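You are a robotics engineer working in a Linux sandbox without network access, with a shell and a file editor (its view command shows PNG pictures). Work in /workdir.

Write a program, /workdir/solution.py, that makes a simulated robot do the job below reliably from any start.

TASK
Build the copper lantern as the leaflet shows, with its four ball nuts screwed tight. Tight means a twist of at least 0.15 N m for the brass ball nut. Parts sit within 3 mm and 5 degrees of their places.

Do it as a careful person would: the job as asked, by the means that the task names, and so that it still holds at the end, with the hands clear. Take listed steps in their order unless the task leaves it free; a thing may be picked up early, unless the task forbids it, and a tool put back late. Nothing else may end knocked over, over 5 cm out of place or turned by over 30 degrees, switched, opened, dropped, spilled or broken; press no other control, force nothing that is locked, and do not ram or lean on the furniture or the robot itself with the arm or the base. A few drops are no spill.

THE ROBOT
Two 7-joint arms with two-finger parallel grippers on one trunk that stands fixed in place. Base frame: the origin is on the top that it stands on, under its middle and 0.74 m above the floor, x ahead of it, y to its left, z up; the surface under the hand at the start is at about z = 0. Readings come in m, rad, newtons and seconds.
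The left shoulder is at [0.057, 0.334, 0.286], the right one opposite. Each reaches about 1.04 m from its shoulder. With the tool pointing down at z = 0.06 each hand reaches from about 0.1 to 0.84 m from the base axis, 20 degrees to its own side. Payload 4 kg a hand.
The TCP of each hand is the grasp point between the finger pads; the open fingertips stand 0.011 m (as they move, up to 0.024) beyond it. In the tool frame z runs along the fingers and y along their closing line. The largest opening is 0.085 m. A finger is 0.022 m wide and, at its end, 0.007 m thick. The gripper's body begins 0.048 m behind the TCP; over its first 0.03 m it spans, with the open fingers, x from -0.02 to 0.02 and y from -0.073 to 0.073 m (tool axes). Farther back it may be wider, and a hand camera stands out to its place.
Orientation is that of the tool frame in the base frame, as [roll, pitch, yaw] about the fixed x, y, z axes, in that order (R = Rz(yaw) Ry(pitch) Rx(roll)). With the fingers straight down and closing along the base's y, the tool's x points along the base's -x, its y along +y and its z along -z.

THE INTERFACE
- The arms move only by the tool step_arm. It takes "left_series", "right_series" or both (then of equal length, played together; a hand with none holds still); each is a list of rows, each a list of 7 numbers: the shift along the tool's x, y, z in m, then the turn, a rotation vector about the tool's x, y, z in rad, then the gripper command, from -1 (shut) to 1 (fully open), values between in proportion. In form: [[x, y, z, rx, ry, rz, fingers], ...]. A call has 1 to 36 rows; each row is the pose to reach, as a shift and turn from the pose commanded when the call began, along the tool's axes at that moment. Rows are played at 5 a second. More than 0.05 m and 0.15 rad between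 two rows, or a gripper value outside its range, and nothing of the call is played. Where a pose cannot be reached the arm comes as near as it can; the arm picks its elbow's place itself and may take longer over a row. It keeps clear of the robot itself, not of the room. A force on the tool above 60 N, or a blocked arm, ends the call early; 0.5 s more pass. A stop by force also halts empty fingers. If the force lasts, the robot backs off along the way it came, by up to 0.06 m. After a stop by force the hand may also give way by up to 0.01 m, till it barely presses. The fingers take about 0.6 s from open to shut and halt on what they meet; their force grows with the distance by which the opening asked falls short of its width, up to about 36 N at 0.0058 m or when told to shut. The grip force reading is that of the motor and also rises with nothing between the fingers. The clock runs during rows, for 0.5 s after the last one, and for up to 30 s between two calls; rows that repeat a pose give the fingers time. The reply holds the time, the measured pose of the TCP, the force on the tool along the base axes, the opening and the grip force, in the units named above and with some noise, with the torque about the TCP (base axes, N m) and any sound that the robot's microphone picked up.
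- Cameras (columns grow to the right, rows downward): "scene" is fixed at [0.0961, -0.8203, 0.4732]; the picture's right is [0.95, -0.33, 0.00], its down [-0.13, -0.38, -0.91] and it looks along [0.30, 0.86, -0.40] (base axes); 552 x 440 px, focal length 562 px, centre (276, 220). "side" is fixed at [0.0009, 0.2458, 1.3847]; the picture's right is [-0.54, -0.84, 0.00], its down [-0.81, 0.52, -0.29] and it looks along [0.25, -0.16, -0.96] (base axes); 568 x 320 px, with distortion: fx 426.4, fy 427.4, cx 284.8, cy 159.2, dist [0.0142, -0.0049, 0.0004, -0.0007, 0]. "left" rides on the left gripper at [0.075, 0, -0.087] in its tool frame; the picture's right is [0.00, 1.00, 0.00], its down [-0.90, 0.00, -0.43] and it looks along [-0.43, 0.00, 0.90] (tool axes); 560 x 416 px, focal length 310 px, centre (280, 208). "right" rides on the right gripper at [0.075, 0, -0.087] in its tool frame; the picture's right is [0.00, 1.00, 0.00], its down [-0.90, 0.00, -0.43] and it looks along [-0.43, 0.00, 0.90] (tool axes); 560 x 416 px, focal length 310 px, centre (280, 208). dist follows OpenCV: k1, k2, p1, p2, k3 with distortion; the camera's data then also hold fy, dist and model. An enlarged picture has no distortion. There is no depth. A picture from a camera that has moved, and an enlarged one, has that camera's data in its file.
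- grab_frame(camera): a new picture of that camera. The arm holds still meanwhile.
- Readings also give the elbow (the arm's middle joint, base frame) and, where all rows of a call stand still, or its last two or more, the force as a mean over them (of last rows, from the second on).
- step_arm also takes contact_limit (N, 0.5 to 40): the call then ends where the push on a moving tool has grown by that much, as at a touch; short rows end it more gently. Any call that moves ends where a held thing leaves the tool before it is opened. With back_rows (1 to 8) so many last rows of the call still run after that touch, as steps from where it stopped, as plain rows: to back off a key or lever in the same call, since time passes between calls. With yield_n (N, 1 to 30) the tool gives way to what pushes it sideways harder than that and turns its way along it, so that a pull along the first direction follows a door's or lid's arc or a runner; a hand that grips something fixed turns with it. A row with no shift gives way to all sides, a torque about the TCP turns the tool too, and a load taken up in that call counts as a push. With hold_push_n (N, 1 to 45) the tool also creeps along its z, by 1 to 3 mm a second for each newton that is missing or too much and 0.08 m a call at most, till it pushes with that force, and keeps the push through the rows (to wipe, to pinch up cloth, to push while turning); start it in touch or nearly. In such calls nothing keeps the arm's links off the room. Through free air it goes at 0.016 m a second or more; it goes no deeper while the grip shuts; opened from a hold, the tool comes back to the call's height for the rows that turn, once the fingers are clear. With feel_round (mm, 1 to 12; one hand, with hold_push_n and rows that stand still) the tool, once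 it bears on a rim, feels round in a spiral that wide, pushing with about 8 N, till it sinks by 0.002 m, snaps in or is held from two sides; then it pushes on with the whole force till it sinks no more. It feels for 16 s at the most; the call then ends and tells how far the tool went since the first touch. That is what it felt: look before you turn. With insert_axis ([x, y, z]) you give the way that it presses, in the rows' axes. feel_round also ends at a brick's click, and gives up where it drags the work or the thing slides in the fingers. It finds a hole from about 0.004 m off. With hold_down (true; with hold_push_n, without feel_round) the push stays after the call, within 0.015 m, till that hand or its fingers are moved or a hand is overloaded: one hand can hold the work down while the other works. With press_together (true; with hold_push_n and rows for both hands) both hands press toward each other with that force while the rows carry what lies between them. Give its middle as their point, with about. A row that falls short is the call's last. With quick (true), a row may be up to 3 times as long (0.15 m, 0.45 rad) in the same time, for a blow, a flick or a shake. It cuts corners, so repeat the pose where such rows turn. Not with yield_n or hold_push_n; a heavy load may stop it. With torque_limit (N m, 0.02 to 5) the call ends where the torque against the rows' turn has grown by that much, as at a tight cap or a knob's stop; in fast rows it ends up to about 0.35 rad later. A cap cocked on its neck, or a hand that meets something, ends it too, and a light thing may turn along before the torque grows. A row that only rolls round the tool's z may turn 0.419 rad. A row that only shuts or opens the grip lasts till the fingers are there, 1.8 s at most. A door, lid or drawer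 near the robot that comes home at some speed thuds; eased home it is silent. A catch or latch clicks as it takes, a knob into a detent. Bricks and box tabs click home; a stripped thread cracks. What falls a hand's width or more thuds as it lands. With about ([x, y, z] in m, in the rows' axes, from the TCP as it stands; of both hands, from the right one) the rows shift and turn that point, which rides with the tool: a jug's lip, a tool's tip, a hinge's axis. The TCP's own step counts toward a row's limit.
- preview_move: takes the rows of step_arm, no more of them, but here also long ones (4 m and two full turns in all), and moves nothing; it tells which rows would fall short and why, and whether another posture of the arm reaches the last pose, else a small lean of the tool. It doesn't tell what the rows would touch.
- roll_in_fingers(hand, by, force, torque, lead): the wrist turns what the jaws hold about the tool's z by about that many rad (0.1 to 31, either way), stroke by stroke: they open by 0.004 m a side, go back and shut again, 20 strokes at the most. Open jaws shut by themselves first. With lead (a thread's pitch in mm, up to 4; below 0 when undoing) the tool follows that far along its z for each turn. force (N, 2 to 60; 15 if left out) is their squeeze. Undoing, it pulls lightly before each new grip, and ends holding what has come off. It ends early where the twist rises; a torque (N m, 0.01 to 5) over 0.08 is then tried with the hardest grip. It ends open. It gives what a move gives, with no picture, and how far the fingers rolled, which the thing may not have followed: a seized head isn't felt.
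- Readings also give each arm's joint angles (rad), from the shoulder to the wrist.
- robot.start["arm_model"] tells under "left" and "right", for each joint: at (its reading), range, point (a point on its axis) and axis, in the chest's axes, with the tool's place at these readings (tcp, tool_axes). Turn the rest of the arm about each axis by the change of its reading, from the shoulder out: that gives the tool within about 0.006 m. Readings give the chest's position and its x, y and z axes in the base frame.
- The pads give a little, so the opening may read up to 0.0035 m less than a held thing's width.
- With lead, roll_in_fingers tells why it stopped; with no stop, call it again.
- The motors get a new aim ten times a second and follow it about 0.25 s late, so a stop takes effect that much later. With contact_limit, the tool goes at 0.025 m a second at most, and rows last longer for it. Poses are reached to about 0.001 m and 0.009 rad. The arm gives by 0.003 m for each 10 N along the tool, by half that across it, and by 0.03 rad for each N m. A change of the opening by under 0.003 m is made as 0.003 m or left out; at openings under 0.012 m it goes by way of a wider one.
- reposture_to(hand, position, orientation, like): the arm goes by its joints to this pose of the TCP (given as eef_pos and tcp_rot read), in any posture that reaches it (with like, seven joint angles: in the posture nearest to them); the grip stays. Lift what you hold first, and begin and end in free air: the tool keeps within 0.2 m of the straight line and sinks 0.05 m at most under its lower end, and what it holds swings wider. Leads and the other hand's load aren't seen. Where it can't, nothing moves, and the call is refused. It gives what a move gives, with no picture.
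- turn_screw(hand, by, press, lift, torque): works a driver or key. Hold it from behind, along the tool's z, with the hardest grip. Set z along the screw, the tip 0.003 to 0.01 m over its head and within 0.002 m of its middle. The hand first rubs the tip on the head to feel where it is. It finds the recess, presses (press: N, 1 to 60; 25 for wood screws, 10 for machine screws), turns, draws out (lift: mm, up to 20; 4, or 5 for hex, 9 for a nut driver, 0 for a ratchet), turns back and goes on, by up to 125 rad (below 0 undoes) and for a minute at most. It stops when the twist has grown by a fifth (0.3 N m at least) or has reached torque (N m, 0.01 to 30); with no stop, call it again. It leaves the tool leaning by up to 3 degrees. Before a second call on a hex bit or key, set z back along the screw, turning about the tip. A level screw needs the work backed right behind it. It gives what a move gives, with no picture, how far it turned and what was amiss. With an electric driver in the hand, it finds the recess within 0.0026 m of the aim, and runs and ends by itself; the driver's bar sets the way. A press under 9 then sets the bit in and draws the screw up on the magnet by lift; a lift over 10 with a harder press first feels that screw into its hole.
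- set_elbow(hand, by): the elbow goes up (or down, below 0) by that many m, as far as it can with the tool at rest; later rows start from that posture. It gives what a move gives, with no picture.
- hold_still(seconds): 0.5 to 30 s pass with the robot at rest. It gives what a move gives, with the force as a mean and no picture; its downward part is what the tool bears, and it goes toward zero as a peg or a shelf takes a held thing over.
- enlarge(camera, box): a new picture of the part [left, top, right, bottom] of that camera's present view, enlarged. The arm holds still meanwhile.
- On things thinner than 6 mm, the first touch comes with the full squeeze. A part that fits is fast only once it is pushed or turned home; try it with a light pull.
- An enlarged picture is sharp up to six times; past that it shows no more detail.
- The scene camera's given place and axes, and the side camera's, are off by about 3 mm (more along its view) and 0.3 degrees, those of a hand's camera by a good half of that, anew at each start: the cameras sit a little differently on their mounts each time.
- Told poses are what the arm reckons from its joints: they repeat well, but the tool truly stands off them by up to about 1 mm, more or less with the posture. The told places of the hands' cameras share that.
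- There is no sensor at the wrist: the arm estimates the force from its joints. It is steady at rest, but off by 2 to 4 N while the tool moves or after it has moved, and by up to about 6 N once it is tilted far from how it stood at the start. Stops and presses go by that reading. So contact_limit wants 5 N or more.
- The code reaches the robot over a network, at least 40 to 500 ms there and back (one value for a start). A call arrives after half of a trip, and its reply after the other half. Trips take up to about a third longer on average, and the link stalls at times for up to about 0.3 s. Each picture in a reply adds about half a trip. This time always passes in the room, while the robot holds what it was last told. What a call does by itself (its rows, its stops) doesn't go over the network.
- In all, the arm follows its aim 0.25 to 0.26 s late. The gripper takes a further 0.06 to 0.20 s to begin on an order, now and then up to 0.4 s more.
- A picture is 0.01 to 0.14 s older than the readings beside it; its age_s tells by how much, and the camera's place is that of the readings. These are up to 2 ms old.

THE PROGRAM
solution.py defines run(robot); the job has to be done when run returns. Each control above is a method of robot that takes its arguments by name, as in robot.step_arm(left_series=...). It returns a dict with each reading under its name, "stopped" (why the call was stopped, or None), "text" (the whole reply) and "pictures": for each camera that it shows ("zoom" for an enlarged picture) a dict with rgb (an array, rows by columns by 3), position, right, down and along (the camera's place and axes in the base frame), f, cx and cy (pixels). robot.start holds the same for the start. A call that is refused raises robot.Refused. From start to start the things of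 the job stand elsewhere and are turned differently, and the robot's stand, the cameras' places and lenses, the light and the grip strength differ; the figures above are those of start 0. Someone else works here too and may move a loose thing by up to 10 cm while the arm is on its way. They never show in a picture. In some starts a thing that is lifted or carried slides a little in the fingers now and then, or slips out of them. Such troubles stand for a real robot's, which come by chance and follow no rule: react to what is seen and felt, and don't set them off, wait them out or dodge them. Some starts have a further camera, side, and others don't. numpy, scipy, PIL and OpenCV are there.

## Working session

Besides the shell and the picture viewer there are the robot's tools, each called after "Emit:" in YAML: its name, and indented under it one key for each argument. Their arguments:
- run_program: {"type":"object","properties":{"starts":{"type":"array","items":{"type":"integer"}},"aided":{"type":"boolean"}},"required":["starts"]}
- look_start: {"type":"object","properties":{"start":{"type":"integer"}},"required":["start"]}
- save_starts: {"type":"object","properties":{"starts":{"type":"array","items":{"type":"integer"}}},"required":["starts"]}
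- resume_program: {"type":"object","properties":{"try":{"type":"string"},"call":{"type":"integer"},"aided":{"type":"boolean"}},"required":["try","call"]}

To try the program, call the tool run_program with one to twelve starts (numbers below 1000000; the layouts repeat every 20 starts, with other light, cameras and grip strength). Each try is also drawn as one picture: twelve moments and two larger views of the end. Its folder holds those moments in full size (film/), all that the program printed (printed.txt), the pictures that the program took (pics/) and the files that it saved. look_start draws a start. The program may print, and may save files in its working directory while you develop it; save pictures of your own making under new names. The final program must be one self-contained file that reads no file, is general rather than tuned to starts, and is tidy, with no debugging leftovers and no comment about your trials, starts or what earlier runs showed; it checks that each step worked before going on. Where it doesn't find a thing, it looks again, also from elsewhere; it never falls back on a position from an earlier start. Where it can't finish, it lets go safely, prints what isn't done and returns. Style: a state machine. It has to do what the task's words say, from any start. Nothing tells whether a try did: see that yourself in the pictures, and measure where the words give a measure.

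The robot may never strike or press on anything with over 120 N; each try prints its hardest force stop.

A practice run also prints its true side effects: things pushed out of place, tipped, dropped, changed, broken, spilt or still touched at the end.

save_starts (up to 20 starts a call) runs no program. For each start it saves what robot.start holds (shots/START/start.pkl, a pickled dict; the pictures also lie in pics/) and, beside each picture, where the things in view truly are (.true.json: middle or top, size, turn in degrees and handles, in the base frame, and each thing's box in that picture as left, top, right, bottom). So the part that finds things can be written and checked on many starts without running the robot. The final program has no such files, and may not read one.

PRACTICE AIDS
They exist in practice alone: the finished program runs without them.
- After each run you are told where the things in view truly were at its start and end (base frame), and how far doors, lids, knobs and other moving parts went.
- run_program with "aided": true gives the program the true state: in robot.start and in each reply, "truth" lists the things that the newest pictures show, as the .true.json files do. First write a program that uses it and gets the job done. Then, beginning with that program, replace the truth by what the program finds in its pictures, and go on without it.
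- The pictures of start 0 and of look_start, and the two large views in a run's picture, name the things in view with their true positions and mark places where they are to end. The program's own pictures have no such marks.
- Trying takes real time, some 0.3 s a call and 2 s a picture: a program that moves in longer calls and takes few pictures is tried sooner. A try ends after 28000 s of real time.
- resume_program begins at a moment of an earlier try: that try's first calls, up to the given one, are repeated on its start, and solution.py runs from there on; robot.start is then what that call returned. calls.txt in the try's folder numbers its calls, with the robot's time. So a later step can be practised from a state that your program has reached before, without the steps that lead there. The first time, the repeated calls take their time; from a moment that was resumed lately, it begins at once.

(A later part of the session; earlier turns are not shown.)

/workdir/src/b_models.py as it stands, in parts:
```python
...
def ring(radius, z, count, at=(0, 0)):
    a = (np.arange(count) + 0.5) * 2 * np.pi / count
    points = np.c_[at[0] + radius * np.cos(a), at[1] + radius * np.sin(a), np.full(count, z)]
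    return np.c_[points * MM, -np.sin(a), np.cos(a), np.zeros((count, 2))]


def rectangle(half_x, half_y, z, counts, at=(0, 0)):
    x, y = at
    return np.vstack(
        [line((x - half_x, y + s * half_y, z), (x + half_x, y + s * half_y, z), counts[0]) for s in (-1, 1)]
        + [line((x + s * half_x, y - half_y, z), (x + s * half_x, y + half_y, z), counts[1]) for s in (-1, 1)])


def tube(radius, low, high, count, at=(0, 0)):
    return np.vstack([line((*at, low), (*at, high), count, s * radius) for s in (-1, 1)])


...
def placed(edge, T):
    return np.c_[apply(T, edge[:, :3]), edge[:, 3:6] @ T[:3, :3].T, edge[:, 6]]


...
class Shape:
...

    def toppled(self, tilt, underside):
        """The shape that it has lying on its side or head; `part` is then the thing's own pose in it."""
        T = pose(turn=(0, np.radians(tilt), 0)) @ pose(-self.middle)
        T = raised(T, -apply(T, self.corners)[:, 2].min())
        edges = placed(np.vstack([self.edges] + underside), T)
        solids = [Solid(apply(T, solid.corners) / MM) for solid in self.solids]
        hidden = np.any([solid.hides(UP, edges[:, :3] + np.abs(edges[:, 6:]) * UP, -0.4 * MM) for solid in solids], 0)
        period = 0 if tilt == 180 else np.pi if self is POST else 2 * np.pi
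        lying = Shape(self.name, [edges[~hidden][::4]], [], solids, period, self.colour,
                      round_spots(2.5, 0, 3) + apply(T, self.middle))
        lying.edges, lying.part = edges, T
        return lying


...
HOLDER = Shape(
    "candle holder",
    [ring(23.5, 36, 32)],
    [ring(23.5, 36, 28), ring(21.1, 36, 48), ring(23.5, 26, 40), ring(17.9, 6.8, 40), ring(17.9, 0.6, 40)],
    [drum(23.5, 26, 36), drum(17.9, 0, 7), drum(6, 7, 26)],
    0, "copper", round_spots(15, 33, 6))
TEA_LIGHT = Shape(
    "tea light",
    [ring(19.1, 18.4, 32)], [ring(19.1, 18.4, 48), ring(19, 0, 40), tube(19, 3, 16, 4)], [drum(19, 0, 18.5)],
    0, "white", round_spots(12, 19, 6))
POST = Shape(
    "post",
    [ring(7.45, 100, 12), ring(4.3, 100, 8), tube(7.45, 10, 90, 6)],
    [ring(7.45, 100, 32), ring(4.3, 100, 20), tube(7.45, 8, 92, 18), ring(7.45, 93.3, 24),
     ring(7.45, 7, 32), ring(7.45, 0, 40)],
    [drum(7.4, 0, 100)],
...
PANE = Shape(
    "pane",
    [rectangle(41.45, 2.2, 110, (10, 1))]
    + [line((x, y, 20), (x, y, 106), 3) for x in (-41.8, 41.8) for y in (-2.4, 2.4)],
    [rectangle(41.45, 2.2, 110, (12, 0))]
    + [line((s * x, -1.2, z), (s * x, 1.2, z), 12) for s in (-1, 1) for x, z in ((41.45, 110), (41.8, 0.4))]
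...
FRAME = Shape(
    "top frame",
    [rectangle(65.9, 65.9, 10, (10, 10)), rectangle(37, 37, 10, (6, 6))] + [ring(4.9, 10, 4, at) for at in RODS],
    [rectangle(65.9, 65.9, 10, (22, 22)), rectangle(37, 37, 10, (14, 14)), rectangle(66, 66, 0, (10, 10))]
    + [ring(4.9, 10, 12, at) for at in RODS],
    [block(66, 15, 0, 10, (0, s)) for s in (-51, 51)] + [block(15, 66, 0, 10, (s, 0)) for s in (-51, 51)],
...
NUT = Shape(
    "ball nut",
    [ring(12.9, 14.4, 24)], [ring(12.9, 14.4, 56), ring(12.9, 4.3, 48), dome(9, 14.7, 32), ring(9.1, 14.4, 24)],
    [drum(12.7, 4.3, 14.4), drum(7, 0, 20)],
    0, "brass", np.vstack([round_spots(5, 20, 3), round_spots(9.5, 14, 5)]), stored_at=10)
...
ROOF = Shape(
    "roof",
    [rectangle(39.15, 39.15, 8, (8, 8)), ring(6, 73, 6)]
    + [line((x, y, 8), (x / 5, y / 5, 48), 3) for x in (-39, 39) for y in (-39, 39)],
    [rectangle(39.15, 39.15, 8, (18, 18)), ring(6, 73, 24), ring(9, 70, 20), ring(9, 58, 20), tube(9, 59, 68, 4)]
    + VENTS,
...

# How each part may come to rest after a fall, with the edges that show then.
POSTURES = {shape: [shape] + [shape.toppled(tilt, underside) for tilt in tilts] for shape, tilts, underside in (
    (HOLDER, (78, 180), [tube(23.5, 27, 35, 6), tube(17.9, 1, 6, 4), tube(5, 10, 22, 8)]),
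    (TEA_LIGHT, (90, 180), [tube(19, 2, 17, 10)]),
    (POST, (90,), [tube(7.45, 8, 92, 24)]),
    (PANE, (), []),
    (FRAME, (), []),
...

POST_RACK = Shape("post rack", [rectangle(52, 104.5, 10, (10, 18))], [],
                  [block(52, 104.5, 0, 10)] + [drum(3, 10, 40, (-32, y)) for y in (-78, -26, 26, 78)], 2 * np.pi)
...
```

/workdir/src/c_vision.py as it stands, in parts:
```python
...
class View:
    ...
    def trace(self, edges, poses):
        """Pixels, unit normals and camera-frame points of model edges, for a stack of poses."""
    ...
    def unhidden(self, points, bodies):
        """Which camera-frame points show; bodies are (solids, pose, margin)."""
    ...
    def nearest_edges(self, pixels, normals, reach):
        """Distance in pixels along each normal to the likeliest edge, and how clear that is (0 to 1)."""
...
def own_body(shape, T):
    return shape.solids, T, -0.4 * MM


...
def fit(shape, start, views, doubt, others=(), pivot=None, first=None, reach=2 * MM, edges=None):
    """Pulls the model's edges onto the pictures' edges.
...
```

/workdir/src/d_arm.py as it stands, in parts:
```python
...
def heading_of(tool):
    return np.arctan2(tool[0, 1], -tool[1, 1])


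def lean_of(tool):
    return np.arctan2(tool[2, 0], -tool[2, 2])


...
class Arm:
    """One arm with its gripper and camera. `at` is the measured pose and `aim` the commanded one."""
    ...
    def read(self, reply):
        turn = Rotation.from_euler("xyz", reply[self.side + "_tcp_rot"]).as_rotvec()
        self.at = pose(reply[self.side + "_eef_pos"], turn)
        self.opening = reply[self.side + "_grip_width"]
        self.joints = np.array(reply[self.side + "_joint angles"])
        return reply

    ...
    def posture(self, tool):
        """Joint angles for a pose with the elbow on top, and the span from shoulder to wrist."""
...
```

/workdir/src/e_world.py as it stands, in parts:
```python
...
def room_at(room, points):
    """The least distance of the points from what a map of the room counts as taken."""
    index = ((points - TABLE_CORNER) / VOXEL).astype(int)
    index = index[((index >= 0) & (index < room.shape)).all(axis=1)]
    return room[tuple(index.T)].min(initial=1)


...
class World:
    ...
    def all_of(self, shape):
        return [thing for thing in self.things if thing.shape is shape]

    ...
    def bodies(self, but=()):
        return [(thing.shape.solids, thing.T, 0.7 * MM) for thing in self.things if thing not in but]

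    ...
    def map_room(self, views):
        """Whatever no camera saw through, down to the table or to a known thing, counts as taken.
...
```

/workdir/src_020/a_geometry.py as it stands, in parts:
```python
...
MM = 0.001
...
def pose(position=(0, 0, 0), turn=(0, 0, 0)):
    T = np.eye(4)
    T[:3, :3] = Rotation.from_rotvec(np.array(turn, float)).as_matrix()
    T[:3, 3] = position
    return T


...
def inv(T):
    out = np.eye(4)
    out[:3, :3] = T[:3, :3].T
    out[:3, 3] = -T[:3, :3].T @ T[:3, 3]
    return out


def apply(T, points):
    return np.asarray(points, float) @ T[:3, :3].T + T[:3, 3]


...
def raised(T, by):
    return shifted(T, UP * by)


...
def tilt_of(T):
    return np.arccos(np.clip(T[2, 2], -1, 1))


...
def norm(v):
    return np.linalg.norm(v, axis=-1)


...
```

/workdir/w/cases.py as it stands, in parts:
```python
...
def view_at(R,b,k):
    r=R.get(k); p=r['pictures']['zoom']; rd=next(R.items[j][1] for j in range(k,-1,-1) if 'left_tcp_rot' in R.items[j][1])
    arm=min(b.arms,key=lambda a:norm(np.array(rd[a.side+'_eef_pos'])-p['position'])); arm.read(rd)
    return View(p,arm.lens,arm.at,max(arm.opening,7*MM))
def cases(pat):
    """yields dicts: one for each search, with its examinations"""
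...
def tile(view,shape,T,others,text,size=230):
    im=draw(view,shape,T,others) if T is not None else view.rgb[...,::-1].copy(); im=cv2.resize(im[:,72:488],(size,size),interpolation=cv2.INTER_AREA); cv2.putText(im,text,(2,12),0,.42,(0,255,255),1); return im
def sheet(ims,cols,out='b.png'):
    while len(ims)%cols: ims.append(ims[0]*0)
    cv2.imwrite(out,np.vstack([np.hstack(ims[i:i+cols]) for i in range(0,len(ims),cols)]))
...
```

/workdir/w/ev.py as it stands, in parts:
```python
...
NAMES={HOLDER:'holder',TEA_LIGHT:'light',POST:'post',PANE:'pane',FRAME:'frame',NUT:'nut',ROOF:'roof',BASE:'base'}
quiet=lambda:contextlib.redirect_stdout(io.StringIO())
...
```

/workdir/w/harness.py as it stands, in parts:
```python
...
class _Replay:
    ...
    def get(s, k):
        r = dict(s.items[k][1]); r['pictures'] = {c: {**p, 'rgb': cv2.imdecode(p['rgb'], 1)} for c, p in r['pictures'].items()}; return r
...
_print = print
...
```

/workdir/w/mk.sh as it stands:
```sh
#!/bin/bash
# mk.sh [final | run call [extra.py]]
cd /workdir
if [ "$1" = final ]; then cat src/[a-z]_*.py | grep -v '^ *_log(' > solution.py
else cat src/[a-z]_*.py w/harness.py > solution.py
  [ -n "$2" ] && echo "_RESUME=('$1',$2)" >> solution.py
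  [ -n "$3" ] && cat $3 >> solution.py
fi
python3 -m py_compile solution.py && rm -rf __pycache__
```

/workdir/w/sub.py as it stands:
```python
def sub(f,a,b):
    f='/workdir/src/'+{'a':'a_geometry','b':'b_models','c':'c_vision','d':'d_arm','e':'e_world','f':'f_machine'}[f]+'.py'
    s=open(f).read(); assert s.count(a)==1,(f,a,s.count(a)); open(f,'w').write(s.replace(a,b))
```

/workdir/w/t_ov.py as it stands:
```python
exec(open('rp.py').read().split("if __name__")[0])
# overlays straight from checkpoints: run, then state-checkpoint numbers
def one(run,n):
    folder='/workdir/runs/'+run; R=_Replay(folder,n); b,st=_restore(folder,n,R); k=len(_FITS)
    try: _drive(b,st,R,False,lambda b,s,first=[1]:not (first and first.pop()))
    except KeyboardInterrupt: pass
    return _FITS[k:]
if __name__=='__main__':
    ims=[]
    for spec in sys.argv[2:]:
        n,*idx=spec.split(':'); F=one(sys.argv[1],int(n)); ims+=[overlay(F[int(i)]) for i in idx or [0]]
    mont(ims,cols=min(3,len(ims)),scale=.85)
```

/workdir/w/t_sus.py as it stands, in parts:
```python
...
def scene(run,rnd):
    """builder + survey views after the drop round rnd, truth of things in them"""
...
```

```bash
cd /workdir/w; cat ev.py t_sus.py t_s2.py | head -120; python3 ex.py 022
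```

```text
exec(open('t_ov.py').read().split("\nif __name__")[0])
import io,contextlib
NAMES={HOLDER:'holder',TEA_LIGHT:'light',POST:'post',PANE:'pane',FRAME:'frame',NUT:'nut',ROOF:'roof',BASE:'base'}
quiet=lambda:contextlib.redirect_stdout(io.StringIO())
class Run:
    def __init__(s,run):
        s.run=run; s.folder='/workdir/runs/'+run; s.R=_Replay(s.folder,0); _ROBOT[0]=s.R; s.err=None
        s.cks=[(int(os.path.basename(f)[:4]),os.path.basename(f)[5:-4],f) for f in sorted(glob.glob(s.folder+'/ck/*.pkl'),key=lambda f:(os.path.basename(f)[:4],os.path.getmtime(f)))]
        if run[:3]=='012':
            f='/workdir/w/cal_%s.pkl'%run
            if not os.path.exists(f):
                b=Builder(s.R); b.world.find_parts=b.world.map_room=lambda v:None
                with quiet(): b.survey()
                pickle.dump(([a.lens.error for a in b.arms],b.world.base.T),open(f,'wb')); del _FITS[:]
            s.err,T=pickle.load(open(f,'rb')); old=_load([f for n,st,f in s.cks if st=='CHOOSE'][0],s.R)[0].world.base.T; s.shift=(T-old)[:3,3]
    def load(s,n,f):
        s.R.n=n; _ROBOT[0]=s.R; b,st=_load(f,s.R); del _FITS[:]
        if s.err is not None:
            for a,e in zip(b.arms,s.err): a.lens.error=e
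            for t in b.world.things: t.T=shifted(t.T,s.shift)
        return b
    def truth(s,k,shape,near):
        ts=[t for t in s.R.items[k][1].get('truth') or [] if t['name'].endswith(NAMES[shape])]
        return min(ts,key=lambda t:norm(np.array(t['centre'])-near),default=None)
    def holds(s):
        """(call, builder at ALIGN with held from a fresh grasp estimate)"""
        for i,(n,st,f) in enumerate(s.cks):
            if st=='GRASP' and [c[1] for c in s.cks[i+1:i+3]]==['CARRY','ALIGN']:
                b=s.load(n,f)
                if b.plan.thing.T[2,3]>.013: continue
                with quiet():
                    try: b.sight_part(.004,.04)
                    except Trouble: continue
                share=_FITS[0][4].share
                b.plan.arm.read(s.R.items[s.cks[i+1][0]][1]); held=b.grip_held()
                b=s.load(*s.cks[i+2][::2]); b.held=held; yield s.cks[i+2][0],b,share
    def reading(s,k):
        return next(s.R.items[j][1] for j in range(k,-1,-1) if 'left_tcp_rot' in s.R.items[j][1])
LAYOUTS=['012_start%d'%s for s in range(8)]+['013_start%d'%s for s in range(8,20)]
def surveyed(run):
    """builder after calibration + the survey views"""
    R=_Replay('/workdir/runs/'+run,0); _ROBOT[0]=R; b=Builder(R); V=[]
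    b.world.find_parts=V.extend; b.world.map_room=lambda v:None
    with quiet(): b.survey()
    del b.world.find_parts,b.world.map_room,_FITS[:]
    seen={}
    for k in sorted(R.items)[:45]:
        for t in R.items[k][1].get('truth') or []: seen[t['name'],tuple(np.round(t['centre'],2))]=t
    return b,V,list(seen.values())
exec(open('ev.py').read())
def scene(run,rnd):
    """builder + survey views after the drop round rnd, truth of things in them"""
    folder='/workdir/runs/'+run; R=_Replay(folder,0); _ROBOT[0]=R
    n=int(os.path.basename(sorted(glob.glob(folder+'/ck/*_SURVEY.pkl'))[1+rnd])[:4]); R.n=n; b,_=_restore(folder,n,R)
    for t in b.world.things: t.askew=False
    b.world.upset=True; b.world.first_room=b.world.room[...,:4].astype(float)
    with quiet(): V=b.survey_views()
    seen={}
    for k in range(n+1,R.n+1):
        for t in R.items[k][1].get('truth') or []: seen[t['name'],tuple(np.round(t['centre'],2))]=t
    return b,V,list(seen.values())
if __name__=='__main__':
  for run in sys.argv[1:]:
    for rnd in range(3):
        b,V,tr=scene('021_start'+run,rnd); W=b.world
        for shape in [[POST,TEA_LIGHT,NUT],[FRAME,HOLDER,POST,NUT],[ROOF,NUT,POST]][rnd]:
            lost=[t for t in tr if t['name'].endswith(NAMES[shape]) and all(norm(np.array(t['centre'][:2])-o.T[:2,3])>.006 for o in W.all_of(shape))]
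            t0=time.time()
            with quiet(): S=W.suspects(shape,V)
            o=[]
            for t in lost:
                d=[norm(np.array(t['centre'][:2])-T[:2,3]) for T in S]; k=int(np.argmin(d)) if d else -1
                o.append('t%d z%d '%(t['tilt'],t['centre'][2]*1e3)+('r%d d%.0f z%.0f'%(k,d[k]*1e3,S[k][2,3]*1e3) if d and d[k]<.03 else 'MISS%s'%np.round(t['centre'][:2],2)))
            print(run,rnd,shape.name,'|'.join(o),'%.0fs'%(time.time()-t0))
exec(open('t_sus.py').read().split("\nif __name__")[0])
import cProfile,pstats
b,V,tr=scene('021_start67',2); W=b.world
_d=detect
def detect(shape,views,places,*a):
    t=time.time(); r=_d(shape,views,places,*a); _print(len(places),'%.1fs'%(time.time()-t),[(np.round(m.T[:3,3]*1e3).tolist(),round(float(m.share),2)) for m in r[:4]]); return r
for sh in (NUT,POST):
    pr=cProfile.Profile(); pr.enable(); W.suspects(sh,V); pr.disable()
s=io.StringIO(); pstats.Stats(pr,stream=s).sort_stats('cumtime').print_stats(12); _print('\n'.join(l[:130] for l in s.getvalue().split('\n')[6:20]))
t=[t for t in tr if 'nut' in t['name'] and t['tilt']==90][0]; _print(t['centre'])
for v in V:
    px=v.project(np.array(t['centre'])+POSTURES[NUT][1].spots*(1,1,0)); _print(v.shows(px).astype(int),v.sample(v.colour('brass'),px).astype(int),v.sample(v.colour('table'),px).astype(int),v.sample(v.tints,px)[0])
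022_start72 <D> #94 0.93/511 t1(true 0) e[0 1 1] <none> #127 0.97/498 t1(true 0) e[0 1 1] <none> #156 0.90/498 t1(true 0) e[0 1 1] <none> x.63 <CHOOSE: neither arm can move the ball nut> #217 0.99/180 t1(true 0) e[0 1 2] <none> x.25 x.26 x.64 <CHOOSE: neither arm can move the ball nut> #297 0.91/540 t0(true 0) e[0 1 2] <none> #328 0.75/528 t1(true 0) e[0 1 1] TOO LONG
022_start73 <D> <D> <D> x.35 x.21 x.35 <none> x.22 x.24 x.43 <none> x.66 <CHOOSE: neither arm can move the post> x.38 x.27 x.46 <none> x.33 x.76 <CHOOSE: neither arm can move the post> x.21 x.41 x.36 TOO LONG
022_start74 <D> #93 0.98/157 t1(true 0) e[1 0 2] <none> #124 0.98/357 t1(true 0) e[0 0 2] <none> #153 0.98/213 t1(true 0) e[0 0 2] <none> #183 0.71/721 t135(true 135) e[0 1 0] take left cost 48.8 leans 15 46 tilts 135 104 [512 104 15] #229 1.00/154 t2(true 0) e[0 0 2] <none> #258 0.94/413 t0(true 0) e[0 0 1] <none> #287 0.65/710 t90(true 90) e[1 0 1] take left cost 13.2 leans -22 53 tilts 90 14 [ 398 -117 1] <TAKE_UP: the hand met something on its way to the ball nu> x.31 #330 0.78/373 t1(true 0) e[0 0 2] TOO LONG
022_start75 <D> #90 0.96/523 t0(true 0) e[ 0 -1  0] <D> x.24 #148 0.81/794 t78(true 78) e[0 0 0] take left cost 1.4 leans -22 41 tilts 78 14 [ 496 -393 4] #191 0.93/516 t0(true 0) e[0 0 0] END fell True held tilt 0.2
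022_start76 <D> x.81 <D> #136 0.92/488 t0(true 0) e[0 0 1] <none> x.92 <D> x.79 END fell False held tilt 0.2
022_start77 <D> <D> x.25 #138 0.43/706 t90(true 90) e[ 8  5 -2] x.30 <none> #181 0.63/790 t90(true 90) e[7 0 0] take right cost 6.3 leans -8 82 tilts 90 0 [360. 420. 0.] <SET_UP: right arm: stopped in row 6 (right hand): the arm> <SET_UP: right arm: stopped in row 8 (right hand): the arm> <SET_UP: right arm: stopped in row 1 (right hand): the arm> <SET_UP: right arm: stopped in row 2 (right hand): the arm> <SET_UP: right arm: stopped in row 1 (right hand): the arm> <SET_UP: right arm: stopped in row 1 (right hand): the arm> <SET_UP: right arm: stopped in row 1 (right hand): the arm> <SET_UP: right arm: the arm fell short> <SET_UP: right arm: stopped in row 8 (right hand): the arm> <SET_UP: right arm: stopped in row 1 (right hand): the arm> <SET_UP: right arm: stopped in row 1 (right hand): the arm> <SET_UP: right arm: the arm fell short> TOO LONG
022_start78 <D> #88 0.87/1105 t1(true 1) e[0 0 0] <D> #136 0.84/1116 t7(true 8) e[-1  0  0] take right cost 3.0 leans -3 -10 tilts 7 0 [397 -18 125] END fell True held tilt 0.2
022_start79 <D>
022_start80 <D> #93 0.75/722 t135(true 135) e[1 0 1] take right cost 6.1 leans -0 31 tilts 135 104 [492 -44 15] #141 0.57/705 t92(true 90) e[1 1 1] take right cost 21.1 leans 8 8 tilts 92 92 [195.3 171 13] #195 0.64/716 t93(true 90) e[0 2 1] take right cost 11.6 leans -15 64 tilts 93 14 [461 -82 1] #240 0.86/608 t0(true 0) e[0 0 2] END fell True held tilt 0.2
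022_start81 <GRASP: the tea light is not where it was> <D> #146 0.99/433 t0(true 0) e[0 0 1] <D> #194 0.43/385 t171(true 137) e[1 0 3] x.30 x.39 <none> #243 0.45/406 t165(true 137) e[0 1 1] x.27 x.30 <none> x.37 x.40 x.28 <none> x.35 x.25 x.34 <none> #392 0.41/383 t161(true 137) e[0 1 2] x.17 x.29 <none> x.37 x.25 x.33 TOO LONG
022_start82 <D> x.37 x.44 x.24 <none> x.47 #147 0.32/638 t87(true 108) e[  0 -15   1] x.42 <none> x.41 x.37 x.43 <none> #233 0.54/784 t85(true 108) e[ 0  0 -2] x.45 x.21 <none> #280 0.59/77 t3(true 0) e[0 0 1] #289 0.40/141 t2(true 0) e[1 0 5] x.44 <none> x.19 x.20 x.47 <none> x.33 x.40 #395 0.20/740 t88(true 0) e[ 9  3 30] <none> #426 0.81/6 t0(true 0) e[-1 -1  4] x.20 x.48 TOO LONG
022_start83 <D> x.48 x.21 x.35 <none> x.28 x.27 x.40 <none> x.27 x.28 x.27 <none> x.28 x.33 x.28 <none> x.22 x.30 x.30 <none> x.29 x.26 #362 0.73/794 t78(true 78) e[1 0 0] <CHOOSE: neither arm can move the candle holder> x.67 <CHOOSE: neither arm can move the candle holder> x.28 x.36 x.25 TOO LONG
```

```bash
cd /workdir/w; cat > /tmp/a.py <<'E'
exec(open('ev.py').read())
R=_Replay('/workdir/runs/022_start77',0)
for k in range(182,200):
    n,r=R.items[k]
    if 'right_eef_pos' in r:
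        T=pose(r['right_eef_pos'],Rotation.from_euler('xyz',r['right_tcp_rot']).as_rotvec()); a=Arm(R,'right')
        _print(k,n[:6],np.round(T[:3,3]*1e3),'h%.0f l%.0f'%tuple(np.degrees([heading_of(T),lean_of(T)])),'elb',np.round(np.array(r['right_elbow'])*1e3),np.array(r['right_joint angles']),a.posture(T)[0],'%.2f'%a.posture(T)[1],(r['stopped'] or '')[:70])
E
python3 /tmp/a.py; grep -n -A12 'take right' ../runs/022_start77/log.txt | cut -c1-260 | head -30
```

```text
182 step_a [ 330. -550.  380.] h78 l-0 elb [  84. -356.  705.] [-0.68  0.08  0.01  1.54  0.    1.52  2.05] [-0.67  0.08 -0.    1.53  0.    1.53  2.03] 0.53 
184 step_a [318. 138. 235.] h178 l-8 elb [ 247. -162.  623.] [ 0.76  0.65 -0.69  1.33  0.56  1.29  1.61] [ 1.14  0.56 -0.    1.33  0.14  1.2   1.91] 0.58 
185 step_a [321. 139. 236.] h177 l-7 elb [ 250. -163.  622.] [ 0.75  0.65 -0.69  1.32  0.55  1.3   1.61] [ 1.13  0.57 -0.    1.32  0.12  1.21  1.92] 0.58 
186 step_a [321. 139. 236.] h177 l-7 elb [ 250. -163.  622.] [ 0.75  0.65 -0.69  1.32  0.55  1.3   1.61] [ 1.13  0.57 -0.    1.32  0.12  1.21  1.92] 0.58 
187 step_a [320. 139.  57.] h177 l-7 elb [ 286. -105.  561.] [ 0.8   0.87 -0.56  1.55  0.72  0.89  1.42] [ 1.13  0.79 -0.    1.55  0.17  0.76  1.84] 0.53 
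188 step_a [320. 140.  28.] h177 l-7 elb [290. -93. 546.] [ 0.82  0.91 -0.53  1.57  0.75  0.84  1.39] [ 1.13  0.84 -0.    1.56  0.18  0.7   1.83] 0.53 
189 step_a [320. 140.  28.] h177 l-7 elb [290. -93. 546.] [ 0.82  0.91 -0.53  1.57  0.75  0.84  1.39] [ 1.13  0.84 -0.    1.56  0.18  0.7   1.83] 0.53 
190 step_a [321. 139. 237.] h177 l-7 elb [ 250. -163.  622.] [ 0.75  0.65 -0.69  1.32  0.55  1.3   1.61] [ 1.13  0.57 -0.    1.32  0.12  1.21  1.92] 0.58 
191 step_a [361. 399. 227.] h90 l82 elb [ 460. -202.  316.] [ 0.34  1.51 -1.4   1.57  0.05 -0.33  1.41] [ 0.95  0.96 -0.    1.58  0.77 -0.97 -0.41] 0.52 
192 step_a [362. 399. 114.] h90 l83 elb [ 451. -207.  189.] [ 0.33  1.82 -1.44  1.5   0.28 -0.29  1.5 ] [ 0.95  1.2  -0.    1.51  0.71 -1.11 -0.27] 0.54 stopped in row 6 (right hand): the arm was blocked (forearm on somethi
193 step_a [360. 399. 235.] h90 l83 elb [ 460. -203.  321.] [ 0.33  1.5  -1.4   1.57  0.05 -0.32  1.41] [ 0.95  0.95 -0.    1.58  0.78 -0.97 -0.41] 0.52 
194 step_a [360. 399. 236.] h90 l83 elb [ 459. -202.  325.] [ 0.34  1.49 -1.4   1.58  0.04 -0.34  1.41] [ 0.95  0.94 -0.    1.59  0.77 -0.96 -0.42] 0.52 
195 step_a [360. 399. 227.] h90 l83 elb [ 460. -202.  316.] [ 0.34  1.51 -1.4   1.58  0.05 -0.34  1.41] [ 0.96  0.96 -0.    1.59  0.76 -0.97 -0.4 ] 0.52 
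196 step_a [368. 402. 103.] h90 l85 elb [ 444. -209.  162.] [ 0.33  1.88 -1.48  1.46  0.4  -0.26  1.52] [ 0.94  1.25 -0.    1.47  0.69 -1.14 -0.2 ] 0.55 stopped in row 8 (right hand): the arm was blocked (upper arm on somet
197 step_a [370. 403. 116.] h91 l86 elb [ 443. -210.  160.] [ 0.33  1.89 -1.5   1.45  0.46 -0.24  1.53] [ 0.94  1.25 -0.    1.46  0.7  -1.17 -0.15] 0.55 stopped in row 1 (right hand): the arm was blocked (upper arm on somet
198 step_a [372. 404. 127.] h91 l88 elb [ 444. -211.  160.] [ 0.33  1.89 -1.52  1.45  0.5  -0.23  1.54] [ 0.93  1.24 -0.    1.46  0.71 -1.18 -0.11] 0.55 stopped in row 2 (right hand): the arm was blocked (upper arm on somet
199 step_a [372. 405. 131.] h91 l88 elb [ 444. -211.  160.] [ 0.33  1.89 -1.53  1.45  0.52 -0.21  1.55] [ 0.93  1.24 -0.    1.45  0.71 -1.18 -0.09] 0.55 stopped in row 1 (right hand): the arm was blocked (upper arm on somet
142:  take right cost 6.3 leans -8 82 tilts 90 0 [360. 420.   0.]
143-#189 t=535 SET_UP
144-  #192 step_arm: the right forearm leant on something, up to 30 N | stops so far: 1 | stopped in row 6 (right hand): the arm was blocked (forearm on something outside); the commanded pose is now the measured one
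145->> SET_UP: right arm: stopped in row 6 (right hand): the arm was blocked (forearm on something outside); the commanded pose is now the measured one
146-#192 t=546 RECOVER
147-#192 t=546 SET_UP
148-  #196 step_arm: the right upper arm leant on something, up to 97 N | hardest press of base, trunk or arm so far: 90 N | stops so far: 2 | stopped in row 8 (right hand): the arm was blocked (upper arm on something outside); the commanded pose is now the me
149->> SET_UP: right arm: stopped in row 8 (right hand): the arm was blocked (upper arm on something outside); the commanded pose is now the measured one
150-#196 t=556 RECOVER
151-#196 t=556 SET_UP
152-  #197 step_arm: the right upper arm leant on something, up to 74 N | hardest press of base, trunk or arm so far: 90 N | stops so far: 3 | stopped in row 1 (right hand): the arm was blocked (upper arm on something outside); the commanded pose is now the me
153->> SET_UP: right arm: stopped in row 1 (right hand): the arm was blocked (upper arm on something outside); the commanded pose is now the measured one
154-#197 t=557 RECOVER
```

```bash
cd /workdir/w; cat > /tmp/a.py <<'E'
exec(open('cases.py').read().split("\nif __name__")[0])
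seen=set()
for c in cases('022_start'):
    key=(c['run'],str([(np.round(np.array(t['centre'])*1e3).tolist(),t['tilt']) for t in c['lost']]))
    if key not in seen: _print(c['run'],c['n'],c['shape'].name,key[1])
    seen.add(key)
E
python3 /tmp/a.py; cat t_ov.py | head -30
```

```text
022_start72 65 ball nut []
022_start73 138 post [([380.0, 135.0, 28.0], 65)]
022_start74 63 ball nut [([455.0, -133.0, 12.0], 135)]
022_start74 199 ball nut [([520.0, 104.0, 13.0], 90)]
022_start75 60 candle holder [([428.0, -21.0, 18.0], 0)]
022_start75 105 candle holder [([417.0, -67.0, 21.0], 78)]
022_start75 164 candle holder [([499.0, -397.0, 18.0], 0)]
022_start76 58 ball nut []
022_start77 100 post [([329.0, 139.0, 7.0], 90)]
022_start78 60 top frame [([428.0, 135.0, 16.0], 1)]
022_start78 104 top frame [([434.0, 96.0, 24.0], 8)]
022_start80 63 ball nut [([161.0, 75.0, 12.0], 135)]
022_start80 112 ball nut [([499.0, -44.0, 13.0], 90)]
022_start80 165 ball nut [([201.0, 181.0, 13.0], 90)]
022_start80 209 ball nut [([461.0, -83.0, 12.0], 0)]
022_start81 116 tea light [([377.0, -223.0, 10.0], 0)]
022_start81 165 tea light [([311.0, -234.0, 20.0], 137)]
022_start82 59 post [([462.0, 270.0, 22.0], 108)]
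022_start83 62 candle holder [([362.0, -509.0, 21.0], 78)]
exec(open('rp.py').read().split("if __name__")[0])
# overlays straight from checkpoints: run, then state-checkpoint numbers
def one(run,n):
    folder='/workdir/runs/'+run; R=_Replay(folder,n); b,st=_restore(folder,n,R); k=len(_FITS)
    try: _drive(b,st,R,False,lambda b,s,first=[1]:not (first and first.pop()))
    except KeyboardInterrupt: pass
    return _FITS[k:]
if __name__=='__main__':
    ims=[]
    for spec in sys.argv[2:]:
        n,*idx=spec.split(':'); F=one(sys.argv[1],int(n)); ims+=[overlay(F[int(i)]) for i in idx or [0]]
    mont(ims,cols=min(3,len(ims)),scale=.85)
```

```bash
cd /workdir/w; cat > bed.py <<'E'
"""all recorded scenes with a fallen part: yields (name, builder, survey views, shape, lost truths)"""
exec(open('cases.py').read().split("\nif __name__")[0])
exec(open('t_sus.py').read().split("\nif __name__")[0].split('\n',1)[1])
def beds(only=None):
    for run in range(60,72):
        for rnd in range(3):
            if only and not any(o.startswith(str(run)) for o in only): continue
            try: b,V,tr=scene('021_start%d'%run,rnd)
            except (IndexError,KeyboardInterrupt): continue
            W=b.world
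            for shape in [[POST,TEA_LIGHT,NUT],[FRAME,HOLDER,POST,NUT],[ROOF,NUT,POST]][rnd]:
                lost=[t for t in tr if t['name'].endswith(NAMES[shape]) and all(norm(np.array(t['centre'][:2])-o.T[:2,3])>.006 for o in W.all_of(shape))]
                if lost: yield '%d.%d'%(run,rnd),b,V,shape,lost,tr
    for run in range(72,84):
        if only and not any(o.startswith(str(run)) for o in only): continue
        cnt={}
        for c in cases('022_start%d'%run):
            key=str([np.round(t['centre'],2) for t in c['lost']]); cnt[key]=cnt.get(key,0)+1
            if c['lost'] and cnt[key]<=3:
                b=c['b']; b.world.mistaken=[]; b.world.first_room=b.world.first_room.astype(float)
                yield '%d#%d'%(run,c['n']),b,[view_at(c['R'],b,k) for k in c['ks']],c['shape'],c['lost'],None
E
cat > /tmp/a.py <<'E'
exec(open('bed.py').read())
last=None; out=[]
for name,b,V,shape,lost,tr in beds():
    W=b.world
    if W is not last: W.map_room(V); last=W
    for t in lost:
        p=np.array([[*t['centre'][:2],.004]])
        out.append('%s %s t%d z%d now%.0f first%.0f'%(name,shape.name.split()[-1],t['tilt'],t['centre'][2]*1e3,room_at(W.room,p)*1e3,room_at(W.first_room,p)*1e3))
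_print(' | '.join(out))
E
time python3 /tmp/a.py
```

```text
60.0 post t0 z60 now282 first282 | 60.0 light t0 z10 now-20 first134 | 60.0 nut t90 z13 now-12 first268 | 60.1 frame t0 z17 now36 first100 | 60.1 holder t0 z18 now-22 first196 | 60.1 post t0 z60 now97 first282 | 60.1 post t0 z60 now60 first228 | 60.1 nut t90 z13 now-15 first268 | 60.1 nut t135 z12 now-15 first202 | 60.2 roof t0 z37 now-41 first92 | 60.2 nut t90 z13 now-12 first268 | 60.2 nut t135 z12 now-15 first202 | 60.2 post t0 z60 now97 first282 | 60.2 post t0 z60 now90 first255 | 60.2 post t0 z60 now62 first228 | 61.0 post t0 z50 now-12 first295 | 61.0 light t0 z10 now-12 first201 | 61.0 nut t147 z12 now-12 first116 | 61.1 frame t10 z20 now30 first268 | 61.1 holder t78 z21 now-20 first172 | 61.1 post t0 z50 now-12 first295 | 61.1 post t0 z60 now25 first252 | 61.1 nut t147 z12 now4 first116 | 61.1 nut t135 z12 now-18 first188 | 61.2 roof t94 z37 now-12 first220 | 61.2 nut t147 z12 now-15 first116 | 61.2 nut t135 z12 now-18 first188 | 61.2 nut t0 z12 now-15 first260 | 61.2 post t0 z50 now-12 first295 | 61.2 post t0 z60 now129 first229 | 61.2 post t0 z60 now20 first252 | 62.0 post t0 z60 now108 first238 | 62.0 light t0 z10 now-12 first68 | 62.0 nut t0 z12 now-20 first168 | 62.1 frame t0 z17 now28 first92 | 62.1 holder t0 z18 now-27 first62 | 62.1 post t0 z60 now103 first238 | 62.1 post t0 z60 now44 first199 | 62.1 nut t0 z12 now-20 first168 | 62.2 roof t0 z37 now-41 first140 | 62.2 nut t90 z13 now-15 first260 | 62.2 nut t0 z12 now-20 first168 | 62.2 post t0 z60 now103 first238 | 62.2 post t0 z60 now58 first211 | 62.2 post t0 z60 now44 first199 | 63.0 post t0 z60 now194 first231 | 63.0 light t180 z10 now-12 first28 | 63.1 frame t0 z17 now36 first132 | 63.1 holder t0 z18 now-27 first76 | 63.1 post t90 z7 now-12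 first324 | 63.1 post t0 z60 now62 first231 | 63.1 nut t0 z12 now-18 first335 | 63.2 roof t0 z37 now-44 first64 | 63.2 nut t0 z22 now14 first316 | 63.2 nut t0 z12 now153 first335 | 63.2 post t90 z7 now-12 first324 | 63.2 post t0 z60 now62 first231 | 63.2 post t0 z60 now53 first236 | 64.0 post t0 z60 now268 first276 | 64.0 light t90 z19 now-20 first57 | 64.0 nut t0 z12 now-15 first308 | 64.1 frame t0 z17 now25 first84 | 64.1 holder t78 z21 now-15 first180 | 64.1 post t0 z60 now154 first265 | 64.1 post t0 z60 now85 first276 | 64.1 nut t0 z12 now-12 first308 | 64.2 roof t129 z33 now12 first212 | 64.2 nut t90 z39 now98 first283 | 64.2 nut t0 z12 now-12 first308 | 64.2 post t0 z60 now70 first265 | 64.2 post t90 z7 now-15 first204 | 64.2 post t0 z60 now64 first276 | 65.0 post t0 z60 now235 first284 | 65.0 light t0 z10 now-12 first308 | 65.0 nut t0 z12 now-20 first124 | 65.1 frame t0 z17 now28 first108 | 65.1 holder t180 z18 now-27 first276 | 65.1 post t0 z60 now98 first284 | 65.1 post t0 z60 now68 first236 | 65.1 nut t90 z13 now-15 first284 | 65.1 nut t0 z12 now-20 first124 | 65.2 roof t115 z24 now-24 first124 | 65.2 nut t90 z13 now-12 first284 | 65.2 nut t0 z12 now-20 first124 | 65.2 post t0 z60 now98 first284 | 65.2 post t0 z60 now68 first236 | 65.2 post t0 z60 now84 first252 | 66.0 post t0 z60 now136 first308 | 66.0 light t0 z10 now-12 first70 | 66.0 nut t180 z12 now-15 first20 | 66.1 frame t0 z17 now28 first108 | 66.1 holder t78 z21 now-15 first332 | 66.1 post t0 z60 now158 first327 | 66.1 post t0 z60 now128 first308 | 66.1 nut t180 z12 now-15 first20 | 66.2 roof t0 z37 now-44 first60 | 66.2 nut t0 z12 now-12 first20 | 66.2 nut t90 z13 now-12 first252 | 66.2 post t0 z60 now71 first327 | 66.2 post t0 z50 now-12 first236 | 66.2 post t0 z60 now78 first308 | 67.0 post t0 z60 now169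 first243 | 67.0 light t0 z10 now-12 first300 | 67.0 nut t135 z12 now-12 first108 | 67.1 frame t0 z17 now14 first92 | 67.1 holder t0 z18 now-27 first108 | 67.1 post t0 z60 now98 first243 | 67.1 post t0 z60 now92 first252 | 67.1 nut t134 z11 now-15 first108 | 67.1 nut t90 z13 now107 first260 | 67.2 roof t0 z37 now-42 first124 | 67.2 nut t134 z11 now-12 first108 | 67.2 nut t0 z12 now-12 first452 | 67.2 nut t90 z13 now-20 first260 | 67.2 post t0 z60 now121 first243 | 67.2 post t0 z60 now68 first252 | 67.2 post t0 z60 now54 first220 | 68.0 post t0 z60 now284 first284 | 68.0 light t0 z10 now104 first108 | 68.0 nut t23 z37 now292 first292 | 68.1 frame t7 z15 now36 first148 | 68.1 holder t0 z18 now-27 first108 | 68.1 post t90 z7 now-18 first220 | 68.1 post t0 z60 now62 first284 | 68.1 nut t23 z37 now100 first292 | 68.2 roof t0 z37 now-42 first116 | 68.2 nut t23 z37 now100 first292 | 68.2 nut t0 z22 now145 first276 | 68.2 post t0 z60 now60 first297 | 68.2 post t90 z7 now-15 first220 | 68.2 post t0 z60 now54 first284 | 69.0 post t0 z60 now254 first254 | 69.0 light t0 z10 now4 first140 | 69.0 nut t147 z12 now-12 first292 | 69.1 frame t0 z17 now28 first120 | 69.1 holder t78 z21 now-15 first108 | 69.1 post t0 z60 now70 first254 | 69.1 post t90 z29 now12 first156 | 69.1 nut t0 z12 now-20 first164 | 69.1 nut t147 z12 now-12 first292 | 69.2 roof t0 z37 now-41 first44 | 69.2 nut t0 z12 now-15 first196 | 69.2 nut t0 z12 now-20 first164 | 69.2 nut t147 z12 now-15 first292 | 69.2 post t0 z60 now75 first254 | 69.2 post t90 z29 now12 first156 | 69.2 post t90 z7 now-15 first188 | 70.0 post t0 z60 now151 first212 | 70.0 light t0 z36 now60 first212 | 70.0 nut t147 z12 now-12 first364 | 70.1 frame t6 z12 now32 first108 | 70.1 holder t4 z19 now-22 first164 | 70.1 post t0 z60 now36 first212 | 70.1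 post t0 z60 now29 first212 | 70.1 nut t90 z13 now-12 first214 | 70.1 nut t147 z12 now-12 first364 | 70.2 roof t0 z37 now-41 first76 | 70.2 nut t90 z13 now-12 first214 | 70.2 nut t147 z12 now-20 first364 | 70.2 post t0 z60 now41 first212 | 70.2 post t0 z60 now32 first212 | 70.2 post t90 z17 now29 first276 | 71.0 post t90 z7 now-15 first292 | 71.0 light t0 z10 now-20 first184 | 71.0 nut t0 z12 now-15 first180 | 71.1 frame t0 z17 now36 first92 | 71.1 holder t0 z18 now-27 first276 | 71.1 post t0 z60 now76 first224 | 71.1 post t90 z7 now-15 first292 | 71.1 nut t0 z12 now-20 first180 | 71.2 roof t0 z37 now-42 first97 | 71.2 nut t0 z12 now1000 first1000 | 71.2 nut t0 z12 now-15 first180 | 71.2 post t0 z60 now72 first246 | 71.2 post t0 z60 now76 first224 | 71.2 post t90 z7 now-15 first292 | 73#138 post t65 z28 now4 first148 | 73#187 post t65 z28 now-12 first148 | 73#236 post t65 z28 now4 first148 | 74#63 nut t135 z12 now-15 first20 | 74#93 nut t135 z12 now-15 first20 | 74#124 nut t135 z12 now-15 first20 | 74#199 nut t90 z13 now-15 first85 | 74#229 nut t90 z13 now-15 first85 | 74#258 nut t90 z13 now-12 first85 | 75#60 holder t0 z18 now-27 first156 | 75#105 holder t78 z21 now-20 first164 | 75#164 holder t0 z18 now-27 first142 | 77#100 post t90 z7 now-12 first252 | 77#147 post t90 z7 now-15 first252 | 78#60 frame t1 z16 now-12 first148 | 78#104 frame t8 z24 now36 first140 | 80#63 nut t135 z12 now-12 first220 | 80#112 nut t90 z13 now-15 first84 | 80#165 nut t90 z13 now-12 first260 | 80#209 nut t0 z12 now-15 first124 | 81#116 light t0 z10 now-12 first204 | 81#165 light t137 z20 now-12 first276 | 81#214 light t137 z20 now-12 first276 | 81#262 light t137 z20 now-15 first276 | 82#59 post t108 z22 now-12 first108 | 82#108 post t108 z22 now4 first108 | 82#156 post t108 z22 now4 first108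 | 83#62 holder t78 z21 now-20 first158 | 83#114 holder t78 z21 now-20 first158 | 83#164 holder t78 z21 now-20 first158
real	0m41.490s
user	1m8.640s
sys	0m2.897s
```

```bash
cd /workdir/w; cat > /tmp/a.py <<'E'
exec(open('cases.py').read().split("\nif __name__")[0])
def rowstats(posture,T,views,others):
    E=np.c_[posture.edges]; loc=placed(E,inv(posture.part)); groups={}
    for v in views:
        sh=v.unhidden(v.trace(E,T[None])[2][0],[own_body(posture,T)]+others)
        px,nr,pts=v.trace(E[sh],T[None]); sc=v.f/pts[0,:,2]
        miss,hit=v.nearest_edges(px[0],nr[0],max(.0005*np.median(sc),2)); ok=hit*(np.abs(miss)<2.2*(.3+.0001*sc))
        for l,o in zip(loc[sh],ok):
            k=('tube%.1f'%abs(l[6]*1e3)) if l[6] else 'r%.1f@%.1f'%(np.hypot(*l[:2])*1e3,l[2]*1e3)
            groups.setdefault(k,[]).append(o)
    return ' '.join('%s:%.2f/%d'%(k,np.mean(g),len(g)) for k,g in groups.items())
ims=[]
for run,n in (('74',287),('80',141),('80',195),('74',183),('77',181),('75',148)):
    for c in cases('022_start'+run):
        e=c['ex'][-1]
        if e['n']==n:
            sh=c['shape']; V=[view_at(c['R'],c['b'],k) for k in e['ks']]; T=c['found'].T
            P=min(POSTURES[sh],key=lambda p:abs(tilt_of(p.part)-tilt_of(T))); T=T@inv(P.part); O=c['b'].world.bodies()
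            if sh is POST:
                for dx in (-7,7):
                    with quiet(): m=fit(P,T@pose((dx*MM,0,0)),V,[.02,.02,.005,.1,.1,.3],O)
                    _print(dx,'%.2f'%m.share,rowstats(P,m.T,V,O))
            _print(run,n,rowstats(P,T,V,O))
            if n in (287,181):
                for v in V: ims.append(tile(v,P,T,O,'',330))
sheet(ims,4)
E
python3 /tmp/a.py
```

```text
74 287 r12.9@14.4:0.83/230 r12.9@4.3:0.77/136 tube9.0:0.27/64 r7.0@0.0:0.35/60 r7.0@-0.0:0.05/44 r3.2@-0.0:0.51/20 r3.2@0.0:0.75/28 tube7.0:0.42/24 tube12.9:1.00/64 r9.1@14.4:0.64/36
80 141 r12.9@14.4:0.58/226 r12.9@4.3:0.50/135 tube9.0:0.66/64 r7.0@0.0:0.38/60 r7.0@-0.0:0.27/43 r3.2@-0.0:0.84/20 r3.2@0.0:0.39/28 tube7.0:0.31/30 tube12.9:1.00/64 r9.1@14.4:0.58/35
80 195 r12.9@14.4:0.68/229 r12.9@4.3:0.51/137 tube9.0:0.96/64 r7.0@0.0:0.48/60 r7.0@-0.0:0.23/43 r3.2@-0.0:0.68/20 r3.2@0.0:0.49/38 tube7.0:0.48/30 tube12.9:1.00/64 r9.1@14.4:0.63/36
74 183 r12.9@14.4:0.81/186 r12.9@4.3:0.73/192 r7.0@0.0:0.29/128 r3.2@0.0:0.95/96 tube7.0:0.29/32 tube12.9:1.00/64 tube9.0:0.61/23
-7 0.77 r7.5@100.0:0.81/125 r4.3@100.0:0.80/35 tube7.5:0.98/384 r7.4@100.0:1.00/1 r7.5@93.3:0.15/53 r7.4@93.3:0.00/4 r7.5@7.0:0.13/79 r7.5@0.0:0.74/102 r7.4@0.0:1.00/13
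7 0.62 r7.5@100.0:0.48/56 tube7.5:0.93/384 r4.3@100.0:0.85/2 r7.5@93.3:0.34/53 r7.4@93.3:0.25/4 r7.5@7.0:0.10/79 r7.5@0.0:0.11/102 r7.4@0.0:0.00/13
77 181 r7.5@100.0:0.29/125 r4.3@100.0:0.20/29 tube7.5:0.99/384 r7.4@100.0:0.00/1 r7.5@93.3:0.81/53 r7.4@93.3:1.00/4 r7.5@7.0:0.11/79 r7.5@0.0:0.17/102 r7.4@0.0:0.04/13
75 148 r23.5@36.0:0.90/212 r21.1@36.0:0.88/162 r23.5@26.0:0.29/102 r17.9@6.8:0.88/147 r17.9@0.6:0.85/91 tube23.5:0.86/48 tube17.9:0.99/32
```

View /workdir/w/b.png

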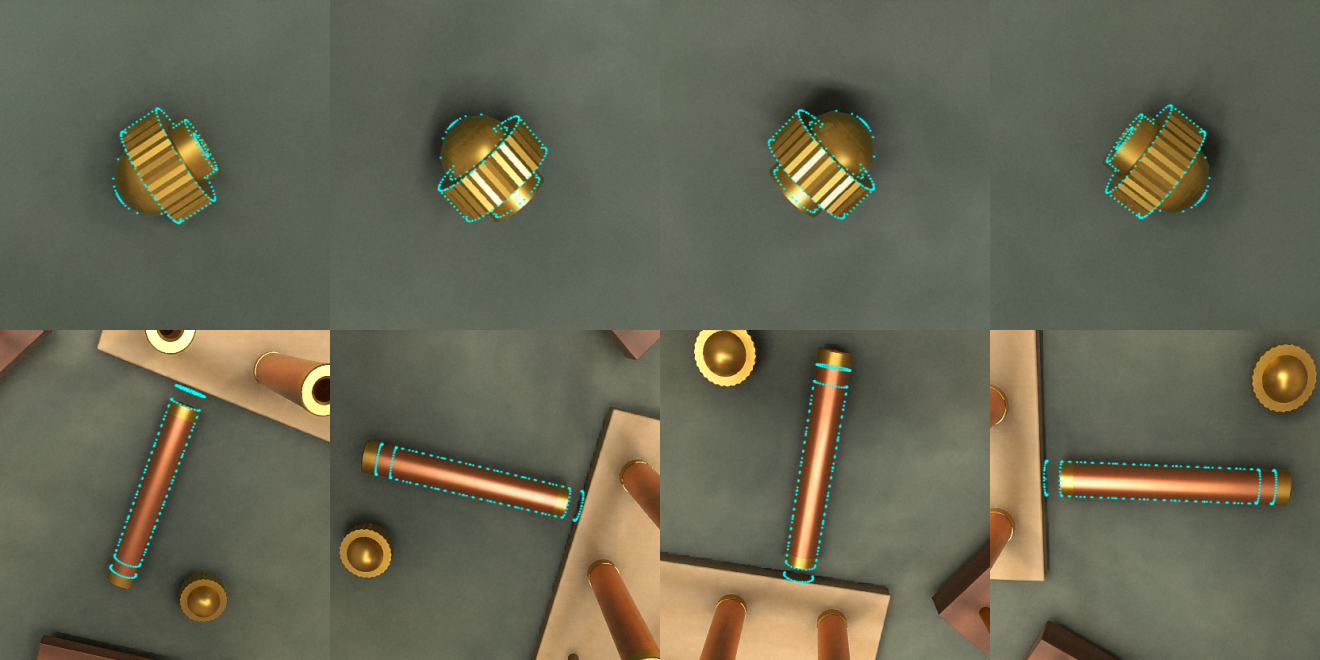

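```bash
cd /workdir/w; cp -r ../src ../src_022; cat > /tmp/e.py <<'E'
from sub import sub
sub('b','''    def toppled(self, tilt, underside):
        """The shape that it has lying on its side or head; `part` is then the thing's own pose in it."""
        T = pose(turn=(0, np.radians(tilt), 0)) @ pose(-self.middle)
        T = raised(T, -apply(T, self.corners)[:, 2].min())
        edges = placed(np.vstack([self.edges] + underside), T)
''','''    def toppled(self, tilt, outline):
        """The shape that it has lying on its side or head; `part` is then the thing's own pose in it."""
        T = pose(turn=(0, np.radians(tilt), 0)) @ pose(-self.middle)
        T = raised(T, -apply(T, self.corners)[:, 2].min())
        edges, domed = placed(outline, T), (outline[:, 6] != 0) & (outline[:, 5] == 0)
        edges[domed, 3:6] = outline[domed, 3:6]
''')
s=open('../src/b_models.py').read()
a=s.index('POSTURES = {'); b=s.index('POST_RACK = Shape')
s=s[:a]+'''POSTURES = {shape: [shape] + [shape.toppled(tilt, np.vstack(edges)) for tilt in tilts] for shape, tilts, edges in (
    (HOLDER, (78, 180), [HOLDER.edges, tube(23.5, 27, 35, 6), tube(17.9, 1, 6, 4), tube(5, 10, 22, 8)]),
    (TEA_LIGHT, (90, 135), [ring(19.1, 18.4, 56), ring(19, 0, 56), tube(19, 2, 17, 12)]),
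    (POST, (90,), [tube(7.45, 3, 97, 28)] + [ring(r, z, n) for z in (0, 100) for r, n in ((7.45, 48), (4.3, 16))]),
    (PANE, (), []),
    (FRAME, (), []),
    (NUT, (90, 135, 150, 180), [NUT.edges, ring(NECK, 0, 24), ring(3.2, 0, 24), tube(NECK, 0.5, 3.8, 4),
                                tube(12.9, 5, 14, 8)]),
    (ROOF, (115,), [ROOF.edges, rectangle(39.15, 39.15, 4, (14, 14))]))}

'''+s[b:]
s=s.replace('# How each part may come to rest','NECK = 6.4\n# How each part may come to rest')
open('../src/b_models.py','w').write(s)
E
python3 /tmp/e.py; head -5 rp.py; cat sub.py
cat > /tmp/b.py <<'E'
exec(open('/tmp/a.py').read().split("ims=[]")[0])
C=[]
for run,n in (('74',287),('80',141),('80',195),('74',183),('80',93)):
    for c in cases('022_start'+run):
        e=c['ex'][-1]
        if e['n']==n: C.append(([view_at(c['R'],c['b'],k) for k in e['ks']],c['found'].T,c['b'].world.bodies()))
for r in (5.8,6.1,6.4,6.7,7):
  for z in (0,.6):
    o=[]
    for V,T,O in C:
        P=NUT.toppled(np.degrees(tilt_of(T)),np.vstack([NUT.edges, ring(r, z, 24), ring(3.2, 0, 24), tube(r, 0.5, 3.8, 4),tube(12.9, 5, 14, 8)]))
        with quiet(): m=fit(P,T@inv(P.part),V,[.02,.02,.005,.1,.1,.3],O)
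        o.append('%.2f'%m.share)
    _print(r,z,o)
E
./mk.sh; python3 /tmp/b.py
```

```text
"""replay: rp.py run ck_call last_call [calls to draw...]"""
exec(open('/workdir/w/dev.py').read())
exec(compile(open('/workdir/w/harness.py').read(),'harness','exec')); _ECHO[0]=True
def replay(run,first,last):
    folder='/workdir/runs/'+run; R=_Replay(folder,first)
def sub(f,a,b):
    f='/workdir/src/'+{'a':'a_geometry','b':'b_models','c':'c_vision','d':'d_arm','e':'e_world','f':'f_machine'}[f]+'.py'
    s=open(f).read(); assert s.count(a)==1,(f,a,s.count(a)); open(f,'w').write(s.replace(a,b))Traceback (most recent call last):
  File "/tmp/e.py", line 1, in <module>
    from sub import sub
ModuleNotFoundError: No module named 'sub'
Traceback (most recent call last):
  File "/tmp/b.py", line 11, in <module>
    P=NUT.toppled(np.degrees(tilt_of(T)),np.vstack([NUT.edges, ring(r, z, 24), ring(3.2, 0, 24), tube(r, 0.5, 3.8, 4),tube(12.9, 5, 14, 8)]))
  File "/workdir/src/b_models.py", line 109, in toppled
    edges = placed(np.vstack([self.edges] + underside), T)
                             ~~~~~~~~~~~~~^~~~~~~~~~~
ValueError: operands could not be broadcast together with shapes (1,184,7) (256,7) 
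```

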